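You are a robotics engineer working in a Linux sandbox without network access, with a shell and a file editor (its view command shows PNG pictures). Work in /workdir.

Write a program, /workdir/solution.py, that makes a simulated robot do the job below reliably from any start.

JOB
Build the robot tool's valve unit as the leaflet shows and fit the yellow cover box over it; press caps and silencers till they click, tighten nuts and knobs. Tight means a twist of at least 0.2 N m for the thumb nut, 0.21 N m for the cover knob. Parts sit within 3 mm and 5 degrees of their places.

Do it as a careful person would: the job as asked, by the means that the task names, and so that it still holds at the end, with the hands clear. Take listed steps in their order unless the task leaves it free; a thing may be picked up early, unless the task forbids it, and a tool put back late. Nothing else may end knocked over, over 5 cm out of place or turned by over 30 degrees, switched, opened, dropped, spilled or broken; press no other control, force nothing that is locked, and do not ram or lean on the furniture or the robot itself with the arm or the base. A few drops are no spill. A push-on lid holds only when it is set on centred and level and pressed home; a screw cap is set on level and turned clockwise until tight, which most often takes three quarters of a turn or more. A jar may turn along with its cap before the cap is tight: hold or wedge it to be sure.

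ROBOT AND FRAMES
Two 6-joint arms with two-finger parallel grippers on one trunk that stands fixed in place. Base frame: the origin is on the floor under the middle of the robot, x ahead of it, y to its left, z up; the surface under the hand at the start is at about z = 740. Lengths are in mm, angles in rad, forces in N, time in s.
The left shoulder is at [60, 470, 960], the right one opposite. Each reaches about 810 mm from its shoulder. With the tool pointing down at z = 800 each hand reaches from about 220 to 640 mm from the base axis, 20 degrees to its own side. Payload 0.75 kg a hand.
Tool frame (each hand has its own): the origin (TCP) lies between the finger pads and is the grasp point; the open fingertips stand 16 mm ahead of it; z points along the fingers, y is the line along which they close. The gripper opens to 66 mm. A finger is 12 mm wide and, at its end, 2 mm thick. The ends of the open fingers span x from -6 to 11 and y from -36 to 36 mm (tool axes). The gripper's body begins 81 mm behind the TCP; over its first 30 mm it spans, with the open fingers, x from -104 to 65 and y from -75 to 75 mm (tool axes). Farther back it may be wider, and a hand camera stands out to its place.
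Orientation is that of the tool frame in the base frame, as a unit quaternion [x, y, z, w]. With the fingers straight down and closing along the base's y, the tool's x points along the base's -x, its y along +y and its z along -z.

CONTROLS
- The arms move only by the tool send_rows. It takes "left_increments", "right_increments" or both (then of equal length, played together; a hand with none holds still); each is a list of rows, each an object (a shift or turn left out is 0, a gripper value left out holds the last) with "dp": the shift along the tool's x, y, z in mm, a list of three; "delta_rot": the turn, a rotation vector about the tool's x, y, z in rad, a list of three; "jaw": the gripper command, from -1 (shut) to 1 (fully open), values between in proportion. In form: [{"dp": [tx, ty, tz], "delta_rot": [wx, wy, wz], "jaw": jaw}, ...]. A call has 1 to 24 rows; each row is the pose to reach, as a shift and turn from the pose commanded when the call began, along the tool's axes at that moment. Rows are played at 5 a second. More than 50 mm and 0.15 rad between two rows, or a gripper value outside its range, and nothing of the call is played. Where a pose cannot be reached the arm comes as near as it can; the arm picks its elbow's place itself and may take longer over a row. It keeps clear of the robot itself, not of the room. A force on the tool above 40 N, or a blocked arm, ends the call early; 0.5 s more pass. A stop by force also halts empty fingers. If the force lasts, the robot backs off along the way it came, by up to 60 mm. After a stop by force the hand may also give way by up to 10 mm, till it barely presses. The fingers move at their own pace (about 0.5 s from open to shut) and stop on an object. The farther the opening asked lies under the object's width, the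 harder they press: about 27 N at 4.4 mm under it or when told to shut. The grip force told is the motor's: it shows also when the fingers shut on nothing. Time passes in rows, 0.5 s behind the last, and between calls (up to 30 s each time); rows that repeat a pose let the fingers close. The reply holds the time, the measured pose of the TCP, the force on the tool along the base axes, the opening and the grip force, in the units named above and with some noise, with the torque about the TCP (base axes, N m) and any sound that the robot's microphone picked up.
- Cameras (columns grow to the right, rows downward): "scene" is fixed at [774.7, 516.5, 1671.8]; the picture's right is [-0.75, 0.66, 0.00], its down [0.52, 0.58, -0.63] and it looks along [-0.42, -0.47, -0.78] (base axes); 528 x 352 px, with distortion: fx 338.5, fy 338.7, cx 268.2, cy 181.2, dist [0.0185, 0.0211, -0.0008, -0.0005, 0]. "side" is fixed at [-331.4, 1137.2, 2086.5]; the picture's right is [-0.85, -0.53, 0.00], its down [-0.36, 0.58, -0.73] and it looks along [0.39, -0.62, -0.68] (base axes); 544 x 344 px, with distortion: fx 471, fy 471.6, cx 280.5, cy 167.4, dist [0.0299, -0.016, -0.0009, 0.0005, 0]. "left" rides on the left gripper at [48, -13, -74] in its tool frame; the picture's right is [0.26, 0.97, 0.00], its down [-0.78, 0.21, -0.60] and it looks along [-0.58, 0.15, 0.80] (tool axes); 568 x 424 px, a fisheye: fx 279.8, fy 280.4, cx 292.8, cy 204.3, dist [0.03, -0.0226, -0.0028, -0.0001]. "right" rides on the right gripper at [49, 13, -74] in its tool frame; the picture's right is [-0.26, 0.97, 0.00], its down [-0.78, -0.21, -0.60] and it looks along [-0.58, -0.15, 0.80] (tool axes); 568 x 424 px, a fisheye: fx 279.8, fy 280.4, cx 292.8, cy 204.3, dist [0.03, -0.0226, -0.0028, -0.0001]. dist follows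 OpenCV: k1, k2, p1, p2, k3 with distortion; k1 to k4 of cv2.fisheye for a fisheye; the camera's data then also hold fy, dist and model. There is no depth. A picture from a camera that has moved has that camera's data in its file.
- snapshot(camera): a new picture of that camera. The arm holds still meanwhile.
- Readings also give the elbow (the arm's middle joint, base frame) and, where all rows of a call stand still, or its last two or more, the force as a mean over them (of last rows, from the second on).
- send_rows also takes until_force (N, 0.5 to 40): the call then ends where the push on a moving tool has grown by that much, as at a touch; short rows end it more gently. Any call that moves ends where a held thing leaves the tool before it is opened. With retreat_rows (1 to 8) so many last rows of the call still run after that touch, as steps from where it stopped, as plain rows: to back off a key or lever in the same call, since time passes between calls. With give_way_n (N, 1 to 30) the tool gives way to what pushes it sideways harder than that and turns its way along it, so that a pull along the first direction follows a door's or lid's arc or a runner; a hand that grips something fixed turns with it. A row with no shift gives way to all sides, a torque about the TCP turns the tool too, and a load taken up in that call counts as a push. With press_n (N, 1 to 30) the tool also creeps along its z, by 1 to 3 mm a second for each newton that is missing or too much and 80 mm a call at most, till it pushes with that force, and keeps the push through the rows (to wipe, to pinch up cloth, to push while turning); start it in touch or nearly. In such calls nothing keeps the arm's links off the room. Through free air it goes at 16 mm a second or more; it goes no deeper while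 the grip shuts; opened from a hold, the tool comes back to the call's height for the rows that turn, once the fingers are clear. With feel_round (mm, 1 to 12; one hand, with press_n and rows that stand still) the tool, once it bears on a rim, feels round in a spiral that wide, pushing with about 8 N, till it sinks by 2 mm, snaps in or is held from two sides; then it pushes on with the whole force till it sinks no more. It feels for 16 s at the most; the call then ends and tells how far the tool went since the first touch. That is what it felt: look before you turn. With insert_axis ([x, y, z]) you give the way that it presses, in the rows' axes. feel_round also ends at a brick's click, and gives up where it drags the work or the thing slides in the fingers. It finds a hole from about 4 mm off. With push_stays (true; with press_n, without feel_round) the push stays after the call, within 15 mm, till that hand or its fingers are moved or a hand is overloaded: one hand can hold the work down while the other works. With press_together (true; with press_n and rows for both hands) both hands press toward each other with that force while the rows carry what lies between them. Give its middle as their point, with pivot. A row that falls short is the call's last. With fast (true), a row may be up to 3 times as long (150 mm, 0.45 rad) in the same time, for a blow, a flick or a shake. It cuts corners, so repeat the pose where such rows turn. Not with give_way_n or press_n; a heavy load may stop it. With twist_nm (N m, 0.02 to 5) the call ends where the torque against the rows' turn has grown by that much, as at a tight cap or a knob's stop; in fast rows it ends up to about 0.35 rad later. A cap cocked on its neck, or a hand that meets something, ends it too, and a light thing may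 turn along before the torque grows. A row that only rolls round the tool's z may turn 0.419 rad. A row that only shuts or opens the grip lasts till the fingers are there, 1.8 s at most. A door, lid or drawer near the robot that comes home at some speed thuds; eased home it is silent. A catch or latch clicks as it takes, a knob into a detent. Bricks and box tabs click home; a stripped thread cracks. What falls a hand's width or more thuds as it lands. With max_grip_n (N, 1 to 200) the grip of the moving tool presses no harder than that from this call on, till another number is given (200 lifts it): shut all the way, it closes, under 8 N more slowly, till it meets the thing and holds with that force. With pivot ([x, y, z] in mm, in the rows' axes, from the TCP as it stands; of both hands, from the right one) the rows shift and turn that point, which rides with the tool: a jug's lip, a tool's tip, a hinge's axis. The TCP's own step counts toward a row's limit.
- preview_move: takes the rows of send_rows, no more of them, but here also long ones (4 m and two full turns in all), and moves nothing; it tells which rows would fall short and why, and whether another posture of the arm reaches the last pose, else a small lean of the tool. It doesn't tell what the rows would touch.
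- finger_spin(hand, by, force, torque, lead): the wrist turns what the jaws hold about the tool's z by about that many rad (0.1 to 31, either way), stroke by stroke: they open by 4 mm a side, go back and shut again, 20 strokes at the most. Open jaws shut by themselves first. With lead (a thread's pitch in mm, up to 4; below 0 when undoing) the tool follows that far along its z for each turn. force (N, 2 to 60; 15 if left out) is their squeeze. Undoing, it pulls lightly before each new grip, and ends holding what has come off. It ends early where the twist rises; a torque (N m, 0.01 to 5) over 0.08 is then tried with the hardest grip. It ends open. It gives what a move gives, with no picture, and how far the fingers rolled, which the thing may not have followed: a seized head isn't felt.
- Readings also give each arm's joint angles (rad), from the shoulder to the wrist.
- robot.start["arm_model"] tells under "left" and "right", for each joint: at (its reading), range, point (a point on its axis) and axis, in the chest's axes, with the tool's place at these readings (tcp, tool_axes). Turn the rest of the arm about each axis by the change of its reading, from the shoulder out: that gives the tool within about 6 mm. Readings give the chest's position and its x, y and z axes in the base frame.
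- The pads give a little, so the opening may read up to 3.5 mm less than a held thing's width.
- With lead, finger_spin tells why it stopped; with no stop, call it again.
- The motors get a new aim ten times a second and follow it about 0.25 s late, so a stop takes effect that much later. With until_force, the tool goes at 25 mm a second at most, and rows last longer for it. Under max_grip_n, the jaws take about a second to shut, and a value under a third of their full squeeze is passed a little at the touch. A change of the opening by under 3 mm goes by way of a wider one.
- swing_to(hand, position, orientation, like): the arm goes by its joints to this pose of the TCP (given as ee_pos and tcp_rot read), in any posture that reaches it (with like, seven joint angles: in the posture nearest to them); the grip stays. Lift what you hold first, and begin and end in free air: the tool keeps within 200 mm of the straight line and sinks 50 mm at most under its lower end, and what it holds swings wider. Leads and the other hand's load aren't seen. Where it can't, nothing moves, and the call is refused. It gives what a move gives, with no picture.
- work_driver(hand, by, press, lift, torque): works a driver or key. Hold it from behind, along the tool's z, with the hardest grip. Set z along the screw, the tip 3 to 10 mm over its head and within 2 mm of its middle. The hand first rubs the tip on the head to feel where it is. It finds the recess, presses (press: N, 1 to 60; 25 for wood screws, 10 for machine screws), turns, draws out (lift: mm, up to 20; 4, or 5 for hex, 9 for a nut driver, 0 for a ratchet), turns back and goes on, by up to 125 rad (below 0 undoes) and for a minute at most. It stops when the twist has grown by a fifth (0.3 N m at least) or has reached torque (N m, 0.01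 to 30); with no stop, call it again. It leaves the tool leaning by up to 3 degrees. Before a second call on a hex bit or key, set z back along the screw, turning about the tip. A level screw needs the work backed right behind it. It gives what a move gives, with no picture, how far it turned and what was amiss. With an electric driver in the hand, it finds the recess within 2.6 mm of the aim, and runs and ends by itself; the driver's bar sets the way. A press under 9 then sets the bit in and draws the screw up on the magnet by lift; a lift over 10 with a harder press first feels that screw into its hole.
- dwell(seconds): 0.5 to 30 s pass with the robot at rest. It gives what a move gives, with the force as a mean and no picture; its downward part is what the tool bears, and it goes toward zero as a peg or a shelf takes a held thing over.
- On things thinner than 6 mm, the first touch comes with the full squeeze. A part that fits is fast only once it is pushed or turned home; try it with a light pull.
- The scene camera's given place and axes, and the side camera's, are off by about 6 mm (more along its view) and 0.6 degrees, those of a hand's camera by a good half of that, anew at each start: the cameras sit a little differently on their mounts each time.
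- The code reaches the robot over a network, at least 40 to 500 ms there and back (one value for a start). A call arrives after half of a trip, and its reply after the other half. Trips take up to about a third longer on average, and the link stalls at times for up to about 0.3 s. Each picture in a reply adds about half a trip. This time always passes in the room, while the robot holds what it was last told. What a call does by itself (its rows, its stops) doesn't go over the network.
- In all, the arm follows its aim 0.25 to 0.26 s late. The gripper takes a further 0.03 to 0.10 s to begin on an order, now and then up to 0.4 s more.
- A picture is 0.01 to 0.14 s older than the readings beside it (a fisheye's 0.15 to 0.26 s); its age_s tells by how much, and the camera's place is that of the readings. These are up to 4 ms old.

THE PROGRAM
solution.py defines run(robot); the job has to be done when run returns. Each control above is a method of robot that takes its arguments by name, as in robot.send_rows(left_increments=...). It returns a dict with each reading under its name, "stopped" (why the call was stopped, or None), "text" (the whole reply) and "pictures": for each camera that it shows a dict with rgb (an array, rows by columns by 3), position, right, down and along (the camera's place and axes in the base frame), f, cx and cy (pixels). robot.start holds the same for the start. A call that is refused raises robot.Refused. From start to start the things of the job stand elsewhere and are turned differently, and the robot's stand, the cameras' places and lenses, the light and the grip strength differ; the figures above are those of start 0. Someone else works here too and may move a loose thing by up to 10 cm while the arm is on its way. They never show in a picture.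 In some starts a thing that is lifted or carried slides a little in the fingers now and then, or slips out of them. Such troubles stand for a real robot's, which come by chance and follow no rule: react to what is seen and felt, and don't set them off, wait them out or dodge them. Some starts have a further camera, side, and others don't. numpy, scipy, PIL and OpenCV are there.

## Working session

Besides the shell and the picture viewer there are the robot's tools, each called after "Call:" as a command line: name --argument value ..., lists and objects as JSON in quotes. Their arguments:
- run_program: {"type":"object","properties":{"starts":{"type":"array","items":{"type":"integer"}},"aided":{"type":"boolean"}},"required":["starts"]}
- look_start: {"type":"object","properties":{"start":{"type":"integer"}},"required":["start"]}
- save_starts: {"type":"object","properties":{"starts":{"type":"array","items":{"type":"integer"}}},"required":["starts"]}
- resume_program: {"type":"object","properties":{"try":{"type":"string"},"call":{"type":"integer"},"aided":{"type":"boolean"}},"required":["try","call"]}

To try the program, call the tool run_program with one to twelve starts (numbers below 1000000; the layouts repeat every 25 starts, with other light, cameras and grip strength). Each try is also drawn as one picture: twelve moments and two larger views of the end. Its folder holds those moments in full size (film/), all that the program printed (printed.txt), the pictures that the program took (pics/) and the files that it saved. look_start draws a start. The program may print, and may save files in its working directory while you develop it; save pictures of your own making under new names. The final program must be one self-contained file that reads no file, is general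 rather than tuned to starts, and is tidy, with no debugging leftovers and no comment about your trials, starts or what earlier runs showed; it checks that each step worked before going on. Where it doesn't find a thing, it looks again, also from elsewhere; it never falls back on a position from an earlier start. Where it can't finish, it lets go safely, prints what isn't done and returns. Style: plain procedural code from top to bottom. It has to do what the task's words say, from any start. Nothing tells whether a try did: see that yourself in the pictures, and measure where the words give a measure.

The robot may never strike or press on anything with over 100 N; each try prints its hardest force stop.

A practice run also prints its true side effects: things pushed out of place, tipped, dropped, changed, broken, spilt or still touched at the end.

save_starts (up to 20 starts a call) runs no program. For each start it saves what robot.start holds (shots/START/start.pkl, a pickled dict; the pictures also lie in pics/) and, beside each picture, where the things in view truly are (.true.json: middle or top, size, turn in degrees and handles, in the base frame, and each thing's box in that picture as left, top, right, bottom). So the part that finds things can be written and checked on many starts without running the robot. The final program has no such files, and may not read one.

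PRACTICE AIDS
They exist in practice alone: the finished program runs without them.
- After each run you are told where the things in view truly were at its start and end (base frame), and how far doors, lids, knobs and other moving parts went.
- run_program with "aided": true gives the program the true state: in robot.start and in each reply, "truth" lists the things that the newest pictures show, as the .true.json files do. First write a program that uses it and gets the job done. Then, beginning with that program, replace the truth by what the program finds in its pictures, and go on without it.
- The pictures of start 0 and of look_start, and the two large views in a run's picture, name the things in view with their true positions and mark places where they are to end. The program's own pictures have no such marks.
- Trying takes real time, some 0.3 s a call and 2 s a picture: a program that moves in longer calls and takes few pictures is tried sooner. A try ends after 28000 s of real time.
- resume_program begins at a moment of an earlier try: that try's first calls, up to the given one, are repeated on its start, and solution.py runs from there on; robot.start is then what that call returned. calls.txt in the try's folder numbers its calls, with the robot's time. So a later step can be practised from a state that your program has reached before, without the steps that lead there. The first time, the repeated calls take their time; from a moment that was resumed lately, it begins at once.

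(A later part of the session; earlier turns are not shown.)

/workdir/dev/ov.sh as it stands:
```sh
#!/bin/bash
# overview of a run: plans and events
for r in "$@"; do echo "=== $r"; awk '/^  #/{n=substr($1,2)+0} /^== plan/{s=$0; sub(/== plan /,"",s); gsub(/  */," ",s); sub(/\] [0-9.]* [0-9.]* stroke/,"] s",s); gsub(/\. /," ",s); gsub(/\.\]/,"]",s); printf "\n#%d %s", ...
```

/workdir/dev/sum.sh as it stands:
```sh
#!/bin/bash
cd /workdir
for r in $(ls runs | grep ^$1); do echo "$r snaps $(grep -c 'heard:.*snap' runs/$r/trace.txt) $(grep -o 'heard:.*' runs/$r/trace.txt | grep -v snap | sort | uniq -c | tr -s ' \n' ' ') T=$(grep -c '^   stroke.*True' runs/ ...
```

Call:
run_program --starts '[776,778,779,780,781,782,784,785,786,787,789,790]'

```text
start 776: the program ran to its end; ended at 1827 s after 868 calls; force stops 0; side effects: none; picture: runs/042_start776/film.png
truly, at the start (base frame, mm): air valve middle [416.0, 479.0, 774.0], turned -70.0 degrees; solenoid coil middle [627.0, 370.0, 752.0], turned -122.0 degrees; air valve middle [408.0, 415.0, 774.0], turned -93.0 degrees; solenoid coil middle [453.0, 351.0, 752.0], turned 12.0 degrees; air valve middle [633.0, 502.0, 774.0], turned 5.0 degrees; solenoid coil middle [610.0, 235.0, 752.0], turned -13.0 degrees; blanking block middle [624.0, 141.0, 758.0], turned -58.0 degrees; clamp bar middle [305.0, 309.0, 756.0], turned -118.0 degrees; yellow cover middle [531.0, -329.0, 815.0], turned -58.0 degrees; coil cap middle [286.0, 157.0, 746.0], turned 48.0 degrees; coil cap middle [416.0, 587.0, 746.0], turned -135.0 degrees; coil cap middle [350.0, 427.0, 746.0], turned 148.0 degrees; thumb nut middle [287.0, -44.0, 747.0], turned -35.0 degrees; exhaust silencer middle [566.0, 6.0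, 759.0], turned 102.0 degrees; cover knob middle [439.0, -78.0, 749.0], turned -157.0 degrees; thumb nut middle [273.0, 56.0, 747.0], turned -72.0 degrees
truly, at the end (base frame, mm): air valve middle [432.0, 148.0, 814.0], turned -90.0 degrees; solenoid coil middle [445.0, 116.0, 828.0], turned 177.0 degrees; air valve middle [432.0, 116.0, 814.0], turned -90.0 degrees; solenoid coil middle [445.0, 148.0, 828.0], turned -20.0 degrees; air valve middle [432.0, 52.0, 814.0], turned -90.0 degrees; solenoid coil middle [445.0, 52.0, 828.0], turned 36.0 degrees; blanking block middle [432.0, 84.0, 798.0], turned -90.0 degrees; clamp bar middle [417.0, 99.0, 820.0], turned 90.0 degrees; yellow cover middle [445.0, 101.0, 827.0], turned -90.0 degrees; coil cap middle [445.0, 52.0, 846.0], turned 64.0 degrees; coil cap middle [445.0, 148.0, 846.0], turned 165.0 degrees; coil cap middle [445.0, 116.0, 846.0], turned 103.0 degrees; thumb nut middle [416.0, 24.0, 831.0], turned 27.0 degrees; exhaust silencer middle [483.0, 68.0, 797.0], turned 146.0 degrees; cover knob middle [475.0, 195.0, 869.0], turned 179.0 degrees; thumb nut middle [416.0, 176.0, 831.0], turned 45.0 degrees
The valve unit is built and covered.

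start 778: the program ran to its end; ended at 1860 s after 877 calls; force stops 1, the hardest at 40 N; side effects: none; picture: runs/042_start778/film.png
truly, at the start (base frame, mm): air valve middle [433.0, 296.0, 760.0], turned -169.0 degrees; solenoid coil middle [758.0, 259.0, 752.0], turned 19.0 degrees; air valve middle [619.0, 220.0, 751.0], turned -69.0 degrees; solenoid coil middle [406.0, 268.0, 752.0], turned 13.0 degrees; air valve middle [301.0, 433.0, 774.0], turned 130.0 degrees; solenoid coil middle [584.0, 40.0, 752.0], turned 64.0 degrees; blanking block middle [425.0, 191.0, 758.0], turned -30.0 degrees; clamp bar middle [335.0, 287.0, 756.0], turned -81.0 degrees; yellow cover middle [407.0, -297.0, 815.0], turned 176.0 degrees; coil cap middle [427.0, 395.0, 746.0], turned 16.0 degrees; coil cap middle [243.0, 313.0, 746.0], turned -106.0 degrees; coil cap middle [259.0, 13.0, 746.0], turned -99.0 degrees; thumb nut middle [252.0, -116.0, 747.0], turned 107.0 degrees; exhaust silencer middle [614.0, -48.0, 759.0], turned -122.0 degrees; cover knob middle [512.0, -176.0, 749.0], turned -58.0 degrees; thumb nut middle [618.0, -97.0, 747.0], turned 88.0 degrees
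truly, at the end (base frame, mm): air valve middle [432.0, 16.0, 814.0], turned -90.0 degrees; solenoid coil middle [445.0, -49.0, 828.0], turned -52.0 degrees; air valve middle [432.0, -48.0, 814.0], turned -90.0 degrees; solenoid coil middle [445.0, 48.0, 828.0], turned -3.0 degrees; air valve middle [432.0, 48.0, 814.0], turned -90.0 degrees; solenoid coil middle [445.0, 16.0, 828.0], turned 37.0 degrees; blanking block middle [432.0, -16.0, 798.0], turned -90.0 degrees; clamp bar middle [416.0, 1.0, 820.0], turned 90.0 degrees; yellow cover middle [444.0, -2.0, 827.0], turned -90.0 degrees; coil cap middle [445.0, 48.0, 846.0], turned -19.0 degrees; coil cap middle [445.0, 16.0, 846.0], turned -6.0 degrees; thumb nut middle [416.0, 76.0, 831.0], turned -136.0 degrees; exhaust silencer middle [483.0, -32.0, 797.0], turned -152.0 degrees; cover knob middle [475.0, 95.0, 869.0], turned 104.0 degrees; thumb nut middle [416.0, -76.0, 831.0], turned -168.0 degrees; exhaust silencer middle [483.0, 32.0, 797.0], turned 26.0 degrees
The valve unit is built and covered.

start 779: the program ran to its end; ended at 2133 s after 966 calls; force stops 0; side effects: none; picture: runs/042_start779/film.png
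truly, at the start (base frame, mm): air valve middle [311.0, 398.0, 774.0], turned 161.0 degrees; solenoid coil middle [277.0, 258.0, 752.0], turned 85.0 degrees; air valve middle [725.0, 194.0, 774.0], turned -22.0 degrees; solenoid coil middle [406.0, 504.0, 752.0], turned -8.0 degrees; air valve middle [584.0, 44.0, 751.0], turned 17.0 degrees; solenoid coil middle [600.0, 135.0, 752.0], turned -60.0 degrees; blanking block middle [329.0, 218.0, 758.0], turned -153.0 degrees; clamp bar middle [398.0, 293.0, 756.0], turned -88.0 degrees; yellow cover middle [403.0, -350.0, 815.0], turned 4.0 degrees; coil cap middle [447.0, 170.0, 746.0], turned 157.0 degrees; coil cap middle [291.0, 56.0, 746.0], turned 118.0 degrees; coil cap middle [290.0, -28.0, 746.0], turned -130.0 degrees; thumb nut middle [239.0, -6.0, 747.0], turned 90.0 degrees; exhaust silencer middle [607.0, 254.0, 759.0], turned 179.0 degrees; cover knob middle [447.0, -210.0, 749.0], turned -15.0 degrees; thumb nut middle [614.0, -75.0, 747.0], turned 97.0 degrees
truly, at the end (base frame, mm): air valve middle [432.0, 48.0, 814.0], turned -90.0 degrees; solenoid coil middle [445.0, 16.0, 828.0], turned 99.0 degrees; air valve middle [432.0, -48.0, 814.0], turned -90.0 degrees; solenoid coil middle [445.0, 48.0, 828.0], turned -54.0 degrees; air valve middle [432.0, 16.0, 814.0], turned -90.0 degrees; solenoid coil middle [445.0, -49.0, 828.0], turned -85.0 degrees; blanking block middle [432.0, -16.0, 798.0], turned -90.0 degrees; clamp bar middle [416.0, 0.0, 820.0], turned 90.0 degrees; yellow cover middle [444.0, -1.0, 827.0], turned -90.0 degrees; coil cap middle [445.0, 48.0, 846.0], turned 157.0 degrees; coil cap middle [445.0, 16.0, 846.0], turned 118.0 degrees; coil cap middle [445.0, -48.0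, 846.0], turned 28.0 degrees; thumb nut middle [416.0, -76.0, 831.0], turned -42.0 degrees; exhaust silencer middle [483.0, 32.0, 797.0], turned -166.0 degrees; cover knob middle [475.0, 95.0, 869.0], turned 24.0 degrees; thumb nut middle [416.0, 76.0, 831.0], turned -108.0 degrees
The valve unit is built and covered.

start 780: the program ran to its end; ended at 1792 s after 859 calls; force stops 0; side effects: none; picture: runs/042_start780/film.png
truly, at the start (base frame, mm): air valve middle [330.0, 505.0, 774.0], turned -131.0 degrees; solenoid coil middle [405.0, 397.0, 752.0], turned 154.0 degrees; air valve middle [684.0, 436.0, 774.0], turned -157.0 degrees; solenoid coil middle [345.0, 238.0, 752.0], turned -77.0 degrees; air valve middle [625.0, 371.0, 774.0], turned 17.0 degrees; solenoid coil middle [331.0, 387.0, 752.0], turned -92.0 degrees; blanking block middle [588.0, 167.0, 758.0], turned -44.0 degrees; clamp bar middle [277.0, 318.0, 756.0], turned -85.0 degrees; yellow cover middle [521.0, -324.0, 815.0], turned -147.0 degrees; coil cap middle [402.0, 323.0, 746.0], turned -30.0 degrees; coil cap middle [243.0, 455.0, 746.0], turned -171.0 degrees; coil cap middle [572.0, -71.0, 746.0], turned -12.0 degrees; thumb nut middle [274.0, 85.0, 747.0], turned -67.0 degrees; exhaust silencer middle [341.0, 313.0, 759.0], turned -56.0 degrees; cover knob middle [599.0, -19.0, 749.0], turned 12.0 degrees; thumb nut middle [365.0, -143.0, 747.0], turned -47.0 degrees
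truly, at the end (base frame, mm): air valve middle [432.0, 66.0, 814.0], turned -90.0 degrees; solenoid coil middle [446.0, 97.0, 828.0], turned 123.0 degrees; air valve middle [432.0, 2.0, 814.0], turned -90.0 degrees; solenoid coil middle [445.0, 66.0, 828.0], turned -83.0 degrees; air valve middle [432.0, 98.0, 814.0], turned -90.0 degrees; solenoid coil middle [445.0, 2.0, 828.0], turned 21.0 degrees; blanking block middle [432.0, 34.0, 798.0], turned -90.0 degrees; clamp bar middle [415.0, 49.0, 820.0], turned 90.0 degrees; yellow cover middle [445.0, 51.0, 827.0], turned -90.0 degrees; coil cap middle [445.0, 98.0, 846.0], turned -45.0 degrees; coil cap middle [445.0, 66.0, 846.0], turned -108.0 degrees; coil cap middle [445.0, 2.0, 846.0], turned -12.0 degrees; thumb nut middle [416.0, 126.0, 831.0], turned 42.0 degrees; exhaust silencer middle [483.0, 82.0, 797.0], turned -86.0 degrees; cover knob middle [475.0, 145.0, 869.0], turned 1.0 degrees; thumb nut middle [416.0, -26.0, 831.0], turned -8.0 degrees
The valve unit is built and covered.

start 781: the program ran to its end; ended at 1982 s after 927 calls; force stops 0; side effects: none; picture: runs/042_start781/film.png
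truly, at the start (base frame, mm): air valve middle [628.0, 277.0, 774.0], turned -44.0 degrees; solenoid coil middle [431.0, 493.0, 752.0], turned -3.0 degrees; air valve middle [339.0, 526.0, 774.0], turned 122.0 degrees; solenoid coil middle [397.0, 293.0, 752.0], turned -112.0 degrees; air valve middle [379.0, 380.0, 774.0], turned 40.0 degrees; solenoid coil middle [271.0, 37.0, 752.0], turned -117.0 degrees; blanking block middle [685.0, 487.0, 758.0], turned 21.0 degrees; clamp bar middle [257.0, 338.0, 756.0], turned -78.0 degrees; yellow cover middle [467.0, -334.0, 815.0], turned -35.0 degrees; coil cap middle [317.0, 363.0, 746.0], turned -83.0 degrees; coil cap middle [443.0, -67.0, 746.0], turned -34.0 degrees; coil cap middle [228.0, 138.0, 746.0], turned 29.0 degrees; thumb nut middle [343.0, -86.0, 747.0], turned 75.0 degrees; exhaust silencer middle [609.0, 357.0, 759.0], turned -46.0 degrees; cover knob middle [264.0, -31.0, 749.0], turned 16.0 degrees; thumb nut middle [584.0, 164.0, 747.0], turned -175.0 degrees
truly, at the end (base frame, mm): air valve middle [432.0, 52.0, 814.0], turned -90.0 degrees; solenoid coil middle [445.0, 116.0, 828.0], turned -63.0 degrees; air valve middle [432.0, 116.0, 814.0], turned -90.0 degrees; solenoid coil middle [445.0, 149.0, 828.0], turned -127.0 degrees; air valve middle [432.0, 148.0, 814.0], turned -90.0 degrees; solenoid coil middle [445.0, 52.0, 828.0], turned 128.0 degrees; blanking block middle [432.0, 84.0, 798.0], turned -90.0 degrees; clamp bar middle [416.0, 100.0, 820.0], turned 90.0 degrees; yellow cover middle [444.0, 102.0, 827.0], turned -90.0 degrees; coil cap middle [445.0, 148.0, 846.0], turned -98.0 degrees; thumb nut middle [416.0, 24.0, 831.0], turned -26.0 degrees; exhaust silencer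 middle [483.0, 132.0, 797.0], turned -76.0 degrees; cover knob middle [475.0, 195.0, 869.0], turned 143.0 degrees; thumb nut middle [416.0, 176.0, 831.0], turned -86.0 degrees; exhaust silencer middle [483.0, 68.0, 797.0], turned -16.0 degrees; cover knob middle [475.0, 5.0, 869.0], turned -84.0 degrees
The valve unit is built and covered.

start 782: the program ran to its end; ended at 1625 s after 832 calls; force stops 0; side effects: none; picture: runs/042_start782/film.png
truly, at the start (base frame, mm): air valve middle [407.0, 348.0, 774.0], turned 102.0 degrees; solenoid coil middle [581.0, 140.0, 752.0], turned -65.0 degrees; air valve middle [350.0, 231.0, 774.0], turned -118.0 degrees; solenoid coil middle [582.0, 69.0, 752.0], turned -68.0 degrees; air valve middle [532.0, -111.0, 774.0], turned -158.0 degrees; solenoid coil middle [617.0, 197.0, 752.0], turned -161.0 degrees; blanking block middle [526.0, -230.0, 758.0], turned -105.0 degrees; clamp bar middle [249.0, 142.0, 756.0], turned -57.0 degrees; yellow cover middle [498.0, -534.0, 815.0], turned -95.0 degrees; coil cap middle [588.0, 255.0, 746.0], turned -80.0 degrees; coil cap middle [345.0, 393.0, 746.0], turned -108.0 degrees; coil cap middle [240.0, -235.0, 746.0], turned 166.0 degrees; thumb nut middle [367.0, -383.0, 747.0], turned 162.0 degrees; exhaust silencer middle [528.0, -15.0, 759.0], turned -16.0 degrees; cover knob middle [360.0, -330.0, 749.0], turned 11.0 degrees; thumb nut middle [428.0, -342.0, 747.0], turned -57.0 degrees
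truly, at the end (base frame, mm): air valve middle [382.0, -199.0, 814.0], turned -90.0 degrees; solenoid coil middle [395.0, -102.0, 828.0], turned -79.0 degrees; air valve middle [382.0, -134.0, 814.0], turned -90.0 degrees; solenoid coil middle [395.0, -198.0, 828.0], turned -143.0 degrees; air valve middle [382.0, -102.0, 814.0], turned -89.0 degrees; solenoid coil middle [396.0, -134.0, 828.0], turned 154.0 degrees; blanking block middle [382.0, -166.0, 798.0], turned -91.0 degrees; clamp bar middle [367.0, -150.0, 820.0], turned -90.0 degrees; yellow cover middle [395.0, -151.0, 827.0], turned -90.0 degrees; coil cap middle [395.0, -134.0, 846.0], turned -95.0 degrees; coil cap middle [395.0, -199.0, 846.0], turned -168.0 degrees; coil cap middle [395.0, -102.0, 846.0], turned -178.0 degrees; thumb nut middle [366.0, -74.0, 831.0], turned -177.0 degrees; exhaust silencer middle [433.0, -182.0, 797.0], turned -46.0 degrees; cover knob middle [425.0, -55.0, 869.0], turned 110.0 degrees; thumb nut middle [366.0, -226.0, 831.0], turned -117.0 degrees
The valve unit is built and covered.

start 784: the program ran to its end; ended at 1742 s after 954 calls; force stops 0; side effects: none; picture: runs/042_start784/film.png
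truly, at the start (base frame, mm): air valve middle [253.0, 340.0, 774.0], turned 114.0 degrees; solenoid coil middle [416.0, 134.0, 752.0], turned 13.0 degrees; air valve middle [440.0, 197.0, 774.0], turned 15.0 degrees; solenoid coil middle [436.0, 414.0, 752.0], turned -164.0 degrees; air valve middle [429.0, 100.0, 751.0], turned -62.0 degrees; solenoid coil middle [603.0, 36.0, 752.0], turned 86.0 degrees; blanking block middle [378.0, 213.0, 758.0], turned 47.0 degrees; clamp bar middle [285.0, 90.0, 756.0], turned -103.0 degrees; yellow cover middle [421.0, -468.0, 815.0], turned 34.0 degrees; coil cap middle [331.0, 350.0, 746.0], turned -135.0 degrees; coil cap middle [625.0, 103.0, 746.0], turned 112.0 degrees; coil cap middle [585.0, -31.0, 746.0], turned -14.0 degrees; thumb nut middle [297.0, -102.0, 747.0], turned -30.0 degrees; exhaust silencer middle [618.0, 261.0, 759.0], turned 159.0 degrees; cover knob middle [630.0, -88.0, 749.0], turned 64.0 degrees; thumb nut middle [330.0, -307.0, 747.0], turned 127.0 degrees
truly, at the end (base frame, mm): air valve middle [432.0, -148.0, 814.0], turned -90.0 degrees; solenoid coil middle [445.0, -52.0, 828.0], turned 24.0 degrees; air valve middle [432.0, -84.0, 814.0], turned -90.0 degrees; solenoid coil middle [445.0, -84.0, 828.0], turned 171.0 degrees; air valve middle [432.0, -52.0, 814.0], turned -90.0 degrees; solenoid coil middle [446.0, -148.0, 828.0], turned 69.0 degrees; blanking block middle [432.0, -116.0, 798.0], turned 89.0 degrees; clamp bar middle [417.0, -100.0, 820.0], turned -90.0 degrees; yellow cover middle [445.0, -101.0, 827.0], turned -90.0 degrees; coil cap middle [445.0, -52.0, 846.0], turned -121.0 degrees; coil cap middle [445.0, -84.0, 846.0], turned 91.0 degrees; coil cap middle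 [445.0, -148.0, 846.0], turned -30.0 degrees; thumb nut middle [416.0, -176.0, 831.0], turned 93.0 degrees; exhaust silencer middle [483.0, -132.0, 797.0], turned 70.0 degrees; cover knob middle [475.0, -195.0, 869.0], turned -80.0 degrees; thumb nut middle [416.0, -24.0, 831.0], turned -124.0 degrees
The valve unit is built and covered.

start 785: the program ran to its end; ended at 1771 s after 840 calls; force stops 1, the hardest at 40 N; side effects: none; picture: runs/042_start785/film.png
truly, at the start (base frame, mm): air valve middle [600.0, 73.0, 774.0], turned -128.0 degrees; solenoid coil middle [379.0, 305.0, 752.0], turned -82.0 degrees; air valve middle [494.0, 538.0, 774.0], turned -76.0 degrees; solenoid coil middle [677.0, 230.0, 752.0], turned -117.0 degrees; air valve middle [343.0, 440.0, 774.0], turned 178.0 degrees; solenoid coil middle [615.0, 187.0, 752.0], turned 47.0 degrees; blanking block middle [396.0, 204.0, 758.0], turned 28.0 degrees; clamp bar middle [259.0, 249.0, 756.0], turned -99.0 degrees; yellow cover middle [419.0, -333.0, 815.0], turned 3.0 degrees; coil cap middle [334.0, 333.0, 746.0], turned 34.0 degrees; coil cap middle [309.0, 150.0, 746.0], turned 76.0 degrees; coil cap middle [230.0, 86.0, 746.0], turned -37.0 degrees; thumb nut middle [580.0, -204.0, 747.0], turned -170.0 degrees; exhaust silencer middle [565.0, 101.0, 749.0], turned 108.0 degrees; cover knob middle [315.0, -176.0, 749.0], turned -130.0 degrees; thumb nut middle [282.0, -51.0, 747.0], turned -63.0 degrees
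truly, at the end (base frame, mm): air valve middle [432.0, -48.0, 814.0], turned -90.0 degrees; solenoid coil middle [445.0, 47.0, 828.0], turned -97.0 degrees; air valve middle [432.0, 16.0, 814.0], turned -90.0 degrees; solenoid coil middle [445.0, -48.0, 828.0], turned -171.0 degrees; air valve middle [432.0, 48.0, 814.0], turned -91.0 degrees; solenoid coil middle [445.0, 16.0, 828.0], turned 0.0 degrees; blanking block middle [432.0, -16.0, 798.0], turned 90.0 degrees; clamp bar middle [416.0, 0.0, 820.0], turned 90.0 degrees; yellow cover middle [445.0, -1.0, 827.0], turned -90.0 degrees; coil cap middle [445.0, 48.0, 846.0], turned 19.0 degrees; coil cap middle [445.0, 16.0, 846.0], turned 48.0 degrees; coil cap middle [445.0, -48.0, 846.0], turned -143.0 degrees; thumb nut middle [416.0, -76.0, 831.0], turned -88.0 degrees; exhaust silencer middle [483.0, -32.0, 797.0], turned 30.0 degrees; cover knob middle [475.0, -95.0, 869.0], turned -29.0 degrees; thumb nut middle [416.0, 76.0, 831.0], turned 82.0 degrees
The valve unit is built and covered.

start 786: the program ran to its end; ended at 1547 s after 772 calls; force stops 0; side effects: none; picture: runs/042_start786/film.png
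truly, at the start (base frame, mm): air valve middle [354.0, -22.0, 774.0], turned -68.0 degrees; solenoid coil middle [438.0, 1.0, 752.0], turned -142.0 degrees; air valve middle [465.0, 203.0, 774.0], turned -164.0 degrees; solenoid coil middle [442.0, 107.0, 752.0], turned 99.0 degrees; air valve middle [677.0, 198.0, 774.0], turned 34.0 degrees; solenoid coil middle [352.0, 213.0, 752.0], turned 178.0 degrees; blanking block middle [606.0, 59.0, 758.0], turned -180.0 degrees; clamp bar middle [251.0, 72.0, 756.0], turned -102.0 degrees; yellow cover middle [565.0, -522.0, 815.0], turned -173.0 degrees; coil cap middle [334.0, 106.0, 746.0], turned -44.0 degrees; coil cap middle [326.0, 160.0, 746.0], turned 36.0 degrees; coil cap middle [639.0, -82.0, 746.0], turned 145.0 degrees; thumb nut middle [598.0, -142.0, 747.0], turned -146.0 degrees; exhaust silencer middle [400.0, 247.0, 759.0], turned -110.0 degrees; cover knob middle [273.0, -161.0, 749.0], turned 64.0 degrees; thumb nut middle [567.0, -284.0, 747.0], turned -89.0 degrees
truly, at the end (base frame, mm): air valve middle [432.0, -152.0, 814.0], turned -90.0 degrees; solenoid coil middle [445.0, -152.0, 828.0], turned -97.0 degrees; air valve middle [432.0, -184.0, 814.0], turned -90.0 degrees; solenoid coil middle [445.0, -184.0, 828.0], turned 98.0 degrees; air valve middle [432.0, -248.0, 814.0], turned -90.0 degrees; solenoid coil middle [445.0, -247.0, 828.0], turned 120.0 degrees; blanking block middle [432.0, -216.0, 798.0], turned 90.0 degrees; clamp bar middle [416.0, -201.0, 820.0], turned -90.0 degrees; yellow cover middle [445.0, -201.0, 827.0], turned -90.0 degrees; coil cap middle [445.0, -152.0, 846.0], turned -59.0 degrees; coil cap middle [445.0, -184.0, 846.0], turned 8.0 degrees; coil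 cap middle [445.0, -248.0, 846.0], turned 175.0 degrees; thumb nut middle [416.0, -276.0, 831.0], turned 136.0 degrees; exhaust silencer middle [483.0, -232.0, 797.0], turned 175.0 degrees; cover knob middle [475.0, -105.0, 869.0], turned -151.0 degrees; thumb nut middle [416.0, -124.0, 831.0], turned -32.0 degrees
The valve unit is built and covered.

start 787: the program ran to its end; ended at 1632 s after 846 calls; force stops 0; side effects: none; picture: runs/042_start787/film.png
truly, at the start (base frame, mm): air valve middle [352.0, 563.0, 774.0], turned 82.0 degrees; solenoid coil middle [717.0, 498.0, 752.0], turned -147.0 degrees; air valve middle [622.0, 425.0, 774.0], turned -166.0 degrees; solenoid coil middle [370.0, 458.0, 752.0], turned 142.0 degrees; air valve middle [605.0, 234.0, 774.0], turned 77.0 degrees; solenoid coil middle [298.0, 304.0, 752.0], turned 89.0 degrees; blanking block middle [625.0, 29.0, 758.0], turned 151.0 degrees; clamp bar middle [237.0, 371.0, 756.0], turned -89.0 degrees; yellow cover middle [412.0, -227.0, 815.0], turned 104.0 degrees; coil cap middle [414.0, 300.0, 746.0], turned -45.0 degrees; coil cap middle [274.0, 80.0, 746.0], turned 141.0 degrees; coil cap middle [428.0, 498.0, 746.0], turned -58.0 degrees; thumb nut middle [279.0, -12.0, 747.0], turned 112.0 degrees; exhaust silencer middle [438.0, 351.0, 749.0], turned -81.0 degrees; cover knob middle [549.0, -202.0, 749.0], turned 26.0 degrees; thumb nut middle [273.0, 129.0, 747.0], turned -113.0 degrees
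truly, at the end (base frame, mm): air valve middle [432.0, 148.0, 814.0], turned -90.0 degrees; solenoid coil middle [446.0, 52.0, 828.0], turned -133.0 degrees; air valve middle [432.0, 116.0, 814.0], turned -90.0 degrees; solenoid coil middle [445.0, 147.0, 828.0], turned 97.0 degrees; air valve middle [432.0, 51.0, 814.0], turned -90.0 degrees; solenoid coil middle [445.0, 116.0, 828.0], turned 55.0 degrees; blanking block middle [432.0, 84.0, 798.0], turned 90.0 degrees; clamp bar middle [417.0, 100.0, 820.0], turned -90.0 degrees; yellow cover middle [443.0, 101.0, 827.0], turned -90.0 degrees; coil cap middle [445.0, 147.0, 846.0], turned -61.0 degrees; coil cap middle [445.0, 51.0, 846.0], turned -144.0 degrees; coil cap middle [445.0, 116.0, 846.0], turned -103.0 degrees; thumb nut middle [416.0, 176.0, 831.0], turned -130.0 degrees; exhaust silencer middle [483.0, 68.0, 797.0], turned 11.0 degrees; cover knob middle [475.0, 5.0, 869.0], turned 29.0 degrees; thumb nut middle [416.0, 24.0, 831.0], turned 24.0 degrees
The valve unit is built and covered.

start 789: the program ran to its end; ended at 1543 s after 771 calls; force stops 1, the hardest at 40 N; side effects: none; picture: runs/042_start789/film.png
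truly, at the start (base frame, mm): air valve middle [491.0, 485.0, 774.0], turned 141.0 degrees; solenoid coil middle [376.0, 335.0, 752.0], turned -40.0 degrees; air valve middle [254.0, 417.0, 774.0], turned -158.0 degrees; solenoid coil middle [306.0, 419.0, 752.0], turned -78.0 degrees; air valve middle [638.0, 232.0, 774.0], turned -24.0 degrees; solenoid coil middle [365.0, 423.0, 752.0], turned -31.0 degrees; blanking block middle [413.0, 218.0, 758.0], turned -52.0 degrees; clamp bar middle [277.0, 264.0, 756.0], turned -80.0 degrees; yellow cover middle [464.0, -409.0, 815.0], turned -34.0 degrees; coil cap middle [352.0, 180.0, 746.0], turned 133.0 degrees; coil cap middle [445.0, 294.0, 746.0], turned -40.0 degrees; coil cap middle [568.0, 127.0, 746.0], turned 64.0 degrees; thumb nut middle [290.0, 53.0, 747.0], turned 112.0 degrees; exhaust silencer middle [555.0, 497.0, 759.0], turned -173.0 degrees; cover knob middle [577.0, -120.0, 749.0], turned 110.0 degrees; thumb nut middle [330.0, -252.0, 747.0], turned 170.0 degrees
truly, at the end (base frame, mm): air valve middle [432.0, 16.0, 814.0], turned -90.0 degrees; solenoid coil middle [445.0, 16.0, 828.0], turned -70.0 degrees; air valve middle [432.0, 48.0, 814.0], turned -90.0 degrees; solenoid coil middle [446.0, 47.0, 828.0], turned -110.0 degrees; air valve middle [432.0, -48.0, 814.0], turned -90.0 degrees; clamp bar middle [416.0, -1.0, 820.0], turned 90.0 degrees; yellow cover middle [444.0, -1.0, 827.0], turned -90.0 degrees; coil cap middle [445.0, 48.0, 846.0], turned 133.0 degrees; coil cap middle [445.0, -48.0, 846.0], turned 52.0 degrees; thumb nut middle [416.0, 76.0, 831.0], turned -128.0 degrees; exhaust silencer middle [483.0, 32.0, 797.0], turned 172.0 degrees; cover knob middle [475.0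, -95.0, 869.0], turned 25.0 degrees; thumb nut middle [416.0, -76.0, 831.0], turned 157.0 degrees; exhaust silencer middle [483.0, -32.0, 797.0], turned -2.0 degrees; cover knob middle [475.0, 95.0, 869.0], turned -51.0 degrees; bar rest middle [277.0, 265.0, 746.0], turned -80.0 degrees
The valve unit is built and covered.

start 790: the program ran to its end; ended at 1741 s after 780 calls; force stops 0; side effects: none; picture: runs/042_start790/film.png
truly, at the start (base frame, mm): air valve middle [682.0, 407.0, 774.0], turned 75.0 degrees; solenoid coil middle [541.0, 459.0, 752.0], turned -65.0 degrees; air valve middle [407.0, 236.0, 774.0], turned -101.0 degrees; solenoid coil middle [235.0, -49.0, 752.0], turned -160.0 degrees; air valve middle [436.0, 148.0, 774.0], turned -20.0 degrees; solenoid coil middle [731.0, 197.0, 752.0], turned 130.0 degrees; blanking block middle [345.0, 367.0, 758.0], turned -110.0 degrees; clamp bar middle [250.0, 213.0, 756.0], turned -84.0 degrees; yellow cover middle [481.0, -463.0, 815.0], turned -110.0 degrees; coil cap middle [298.0, -81.0, 746.0], turned -59.0 degrees; coil cap middle [572.0, 75.0, 746.0], turned 155.0 degrees; coil cap middle [584.0, -77.0, 746.0], turned -8.0 degrees; thumb nut middle [620.0, -176.0, 747.0], turned 156.0 degrees; exhaust silencer middle [316.0, 80.0, 759.0], turned -132.0 degrees; cover knob middle [466.0, -238.0, 749.0], turned 95.0 degrees; thumb nut middle [381.0, -281.0, 747.0], turned 87.0 degrees
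truly, at the end (base frame, mm): air valve middle [432.0, -98.0, 814.0], turned -90.0 degrees; solenoid coil middle [445.0, -2.0, 828.0], turned -111.0 degrees; air valve middle [432.0, -2.0, 814.0], turned -90.0 degrees; solenoid coil middle [445.0, -34.0, 828.0], turned 94.0 degrees; air valve middle [432.0, -34.0, 814.0], turned -89.0 degrees; solenoid coil middle [446.0, -98.0, 828.0], turned 87.0 degrees; blanking block middle [432.0, -66.0, 798.0], turned -90.0 degrees; clamp bar middle [417.0, -50.0, 820.0], turned -90.0 degrees; yellow cover middle [446.0, -52.0, 827.0], turned -90.0 degrees; coil cap middle [445.0, -34.0, 846.0], turned 159.0 degrees; thumb nut middle [416.0, -126.0, 831.0], turned 130.0 degrees; exhaust silencer middle [483.0, -18.0, 797.0], turned -162.0 degrees; cover knob middle [475.0, 45.0, 869.0], turned -82.0 degrees; thumb nut middle [416.0, 26.0, 831.0], turned -151.0 degrees; exhaust silencer middle [483.0, -82.0, 797.0], turned 164.0 degrees; cover knob middle [475.0, -145.0, 869.0], turned -23.0 degrees
The valve unit is built and covered.
```

```bash
cd /workdir; cp -r src src_v12; dev/sum.sh 042; python dev/tight.py 042; cat dev/tight.py; cat dev/build.py
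```

```text
042_start776 snaps 5  T=8  height 0.3 gap 0.6 
#148 clamp bar left cost 2.5 final w 18 tilt 0>0 [308 306 752] [419 96 816] s 0 SLIPPED STOP LOST
042_start778 snaps 5  T=8  height 0.7 gap 1.0 
#325 thumb nut right cost 7.1 final w 26 tilt 24>24 [613 -97 740] [411 -76 824] s 210 STOP pull0.1 1.2 1.8 2.3 2.9 3.5 4.1 4.7 5.3 5.6 5.8 6.0 6.1T 6.2T 5.6 5.8 6.0 6.2 6.4 6.6 STOP 6.7T 6.8 7.0T
042_start779 snaps 5  T=8  height 0.1 gap 0.4 
#213 thumb nut left cost 2.5 final w 26 tilt 0>0 [245 -5 740] [422 77 824] s 315 SLIPPED STOP LOST
#239 thumb nut right cost 10.1 REGRIP w 26 tilt 35>35 [619 -73 740] [280 160 740] s 0 LOST
#276 thumb nut left cost 2.5 final w 26 tilt 0>0 [280 160 740] [422 77 824] s 315 pull0.3 1.7 2.6 3.5 4.4 5.2 5.4 LOST
#348 cap right cost 7.2 REGRIP w 18 tilt 0>0 [296 -27 740] [ 380 -200 740] s 0 LOST
042_start780 snaps 5  T=8  height 0.5 gap 0.7 
042_start781 snaps 5  T=8  height -0.0 gap 0.3 
#234 thumb nut left cost 5.1 final w 26 tilt 16>16 [343 -84 740] [416 26 824] s 165 LOST
042_start782 snaps 5  T=8  height 0.3 gap 0.5 
#163 clamp bar right cost 5.2 final w 18 tilt 24>24 [249 141 752] [ 366 -151 816] s 0 rub rub rub rub SLIPPED STOP LOST
042_start784 snaps 5  T=8  height 0.3 gap 0.5 
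042_start785 snaps 5  1 heard: thud  T=8  height 0.4 gap 0.6 
#75 silencer left cost 7.1 final w 15 tilt 50>45 [280 50 750] [481 -31 778] s 0 STOP <thud> SLIPPED LOST
#169 valve left cost 6.2 final w 22 tilt 24>24 [597 74 740] [430 -47 780] s 0 SLIPPED STOP LOST
#523 cap left cost 1.1 final w 18 tilt 8>8 [307 151 740] [443 49 840] s 0 LOST
#750 knob right cost 2.9 final w 29 tilt 0>0 [ 313 -175 740] [473 -94 860] s 300 STOP pull0.8 2.1 3.1 4.2 5.2 6.2 7.1 7.4 7.6T 7.7T
042_start786 snaps 5  T=8  height 0.4 gap 0.8 
 no no no
#573 knob right cost 2.4 final w 29 tilt 0>0 [ 271 -160 740] [ 473 -105 860] s 300 pull5.1 2.1 3.1 4.2 5.2 6.2 7.1 7.4 7.6 7.9 8.1 8.3 8.6 8.8T 8.8T OOR
042_start787 snaps 5  T=8  height -0.1 gap 0.2 
#191 clamp bar left cost 4.0 final w 18 tilt 8>8 [231 373 752] [410 102 816] s 0 OOR
042_start789 snaps 5  T=8  height 0.1 gap 0.3 
#510 cover right cost 7.6 final w 11 tilt 37>37 [ 430 -290 740] [443 0 752] s 0 STOP SLIPPED LOST
#557 knob left cost 4.5 final w 29 tilt 8>8 [370 200 740] [474 95 860] s 150 STOP pull0.3 1.0 1.6 2.1 2.6 3.1 3.6 4.2 4.7 5.2 5.7 6.2 6.8 7.1 7.4 7.6 7.7T 7.7T
042_start790 snaps 5  T=8  height 0.9 gap 1.2 
042_start776 t[tw a0.22 Tz-0.35 r0.8 n0.5] t[tw a0.23 Tz-0.12 r1.4 n1.1] t[tw a1.20 Tz-0.19 r4.4 n-0.7] t[tw a0.11 Tz-0.24 r0.8 n-0.1] k[tw a0.87 Tz-0.28 r1.2 n0.3] k[tw a0.23 Tz-0.22 r0.3 n0.0] k[tw a0.55 Tz-0.32 r1.9 n2.0] k[tw a0.11 Tz-0.36 r1.5 n-0.6]
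042_start778 t[tw a0.44 Tz-0.23 r0.2 n-0.1] t[tw a0.46 Tz-0.32 r1.8 n1.4] t[ROLL a0.65 Tz0.00 r15.8 n23.8] t[ROLL a0.80 Tz0.12 r9.0 n5.9] k[tw a0.44 Tz-0.32 r1.9 n2.3] k[tw a0.46 Tz-0.12 r2.6 n2.1] k[tw a1.20 Tz-0.03 r0.7 n1.9] k[tw a0.34 Tz-0.32 r1.5 n2.2]
042_start779 t[tw a0.65 Tz-0.20 r0.8 n-0.1] t[tw a0.46 Tz-0.32 r4.4 n-0.6] t[tw a0.98 Tz-0.06 r1.2 n-0.2] t[tw a0.23 Tz-0.06 r0.3 n0.9] k[tw a1.20 Tz-0.14 r1.7 n2.1] k[tw a0.46 Tz-0.49 r1.9 n1.9] k[tw a0.11 Tz-0.48 r0.5 n0.4] k[tw a0.11 Tz-0.45 r0.1 n0.3]
042_start780 t[tw a0.22 Tz-0.19 r0.2 n0.0] t[tw a0.34 Tz-0.22 r1.5 n1.3] t[tw a0.76 Tz-0.06 r0.8 n0.9] t[tw a0.00 Tz-0.01 r1.2 n-0.4] k[tw a0.22 Tz-0.08 r0.5 n0.4] k[tw a0.11 Tz-0.31 r0.8 n0.3] k[tw a0.44 Tz-0.42 r2.8 n2.2] k[tw a0.69 Tz-0.30 r3.7 n1.7]
042_start781 t[tw a0.65 Tz0.00 r3.0 n1.1] t[ROLL a0.80 Tz0.10 r9.5 n5.6] t[tw a1.20 Tz0.05 r1.1 n2.1] t[ROLL a0.80 Tz0.12 r11.0 n7.1] k[tw a0.65 Tz-0.17 r3.2 n1.7] k[tw a0.11 Tz-0.08 r0.2 n0.3] k[tw a1.09 Tz-0.24 r2.8 n2.0] k[tw a0.34 Tz-0.22 r1.7 n1.6]
042_start782 t[tw a1.20 Tz-0.10 r0.8 n0.0] t[tw a0.34 Tz-0.09 r0.5 n1.6] t[tw a0.65 Tz-0.06 r4.9 n2.1] t[tw a0.11 Tz-0.20 r1.8 n1.4] k[tw a0.55 Tz-0.33 r0.5 n2.0] k[tw a0.00 Tz-0.26 r0.2 n0.4] k[tw a0.87 Tz-0.32 r0.8 n0.0] k[tw a0.11 Tz-0.41 r0.5 n0.1]
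042_start784 t[tw a0.55 Tz-0.07 r1.2 n0.2] t[tw a0.23 Tz-0.34 r1.9 n0.4] t[tw a0.76 Tz-0.07 r1.1 n1.6] t[tw a0.00 Tz-0.07 r2.1 n0.1] k[tw a0.98 Tz-0.30 r0.2 n1.5] k[tw a0.23 Tz-0.40 r1.2 n1.3] k[ROLL a1.20 Tz0.13 r4.0 n-0.1] k[tw a0.23 Tz-0.23 r0.5 n0.0]
042_start785 t[tw a0.44 Tz-0.28 r0.8 n1.7] t[tw a0.69 Tz-0.09 r3.2 n1.4] t[tw a0.87 Tz-0.13 r1.2 n0.2] t[tw a0.00 Tz0.03 r0.2 n-0.5] k[tw a0.87 Tz-0.16 r0.4 n0.0] k[tw a0.11 Tz-0.42 r0.3 n0.7] k[tw a1.09 Tz-0.27 r1.9 n0.1] k[tw a0.34 Tz-0.41 r1.6 n2.0]
042_start786 t[tw a0.65 Tz-0.23 r0.6 n-0.1] t[tw a0.69 Tz-0.27 r1.7 n1.3] t[tw a0.98 Tz-0.02 r2.4 n0.1] t[tw a0.23 Tz-0.07 r0.3 n0.7] k[tw a0.87 Tz-0.42 r2.4 n1.8] k[tw a0.11 Tz-0.46 r0.4 n0.6] k[tw a0.22 Tz-0.39 r0.2 n0.0] k[tw a0.00 Tz-0.22 r1.1 n0.2]
042_start787 t[tw a0.33 Tz-0.05 r0.5 n-0.1] t[tw a0.34 Tz-0.08 r1.0 n1.1] t[tw a0.55 Tz-0.20 r0.2 n0.0] t[tw a0.23 Tz-0.11 r0.7 n-0.2] k[tw a0.22 Tz-0.13 r0.4 n0.0] k[tw a0.11 Tz-0.30 r1.0 n0.1] k[tw a0.65 Tz-0.26 r0.6 n2.0] k[tw a0.69 Tz-0.40 r0.4 n1.4]
042_start789 t[tw a0.98 Tz-0.17 r3.5 n1.6] t[tw a0.34 Tz-0.15 r0.4 n0.9] t[tw a0.44 Tz-0.17 r1.6 n1.5] t[tw a0.57 Tz-0.06 r1.4 n1.3] k[tw a0.11 Tz-0.34 r1.0 n0.5] k[tw a0.11 Tz-0.23 r1.6 n0.3] k[tw a1.09 Tz-0.21 r0.2 n-0.1] k[tw a0.46 Tz-0.38 r0.5 n2.1]
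042_start790 t[tw a0.98 Tz-0.27 r0.8 n0.1] t[tw a0.34 Tz-0.10 r1.5 n0.5] t[tw a0.76 Tz-0.25 r0.5 n-0.1] t[tw a0.23 Tz-0.24 r0.2 n0.0] k[tw a0.33 Tz-0.43 r0.4 n0.4] k[tw a0.57 Tz-0.46 r1.3 n2.1] k[tw a0.11 Tz-0.41 r0.3 n0.0] k[tw a0.00 Tz-0.38 r0.3 n-0.1]
import sys,re,glob
for run in sys.argv[1:]:
  for d in sorted(glob.glob('/workdir/runs/%s*'%run)):
    L=open(d+'/trace.txt').read().split('\n'); out=[]; name=''; prevTz=None
    for i,l in enumerate(L):
        if l.startswith('== plan'): name=l.split()[2]
        if l.startswith('   stroke'):
            call=L[i-2]; tz=float(re.search(r'Tz (\S+)',call).group(1)); r=L[i-1].split()
            if 'True' in l: out.append('%s[%s a%s Tz%.2f r%s n%s]'%(name[0],'tw' if r[-1]=='True' else 'ROLL',l.split()[1],tz,r[1],r[3]))
    print(d[-12:],' '.join(out))
import sys,glob,re
final='final' in sys.argv
out=''
for f in sorted(glob.glob('/workdir/src/[a-z]_*.py')):
    if final and 'z_dev' in f: continue
    s=open(f).read()
    if final: s=''.join(l for l in s.splitlines(True) if not l.rstrip().endswith('# DEV'))
    out+=('\n\n' if out else '')+s.strip('\n')+'\n'
if final: out=re.sub(r',\n\s+\)',')',out)
open('/workdir/solution.py','w').write(out); compile(out,'solution.py','exec'); print(len(out.splitlines()),'lines')
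```

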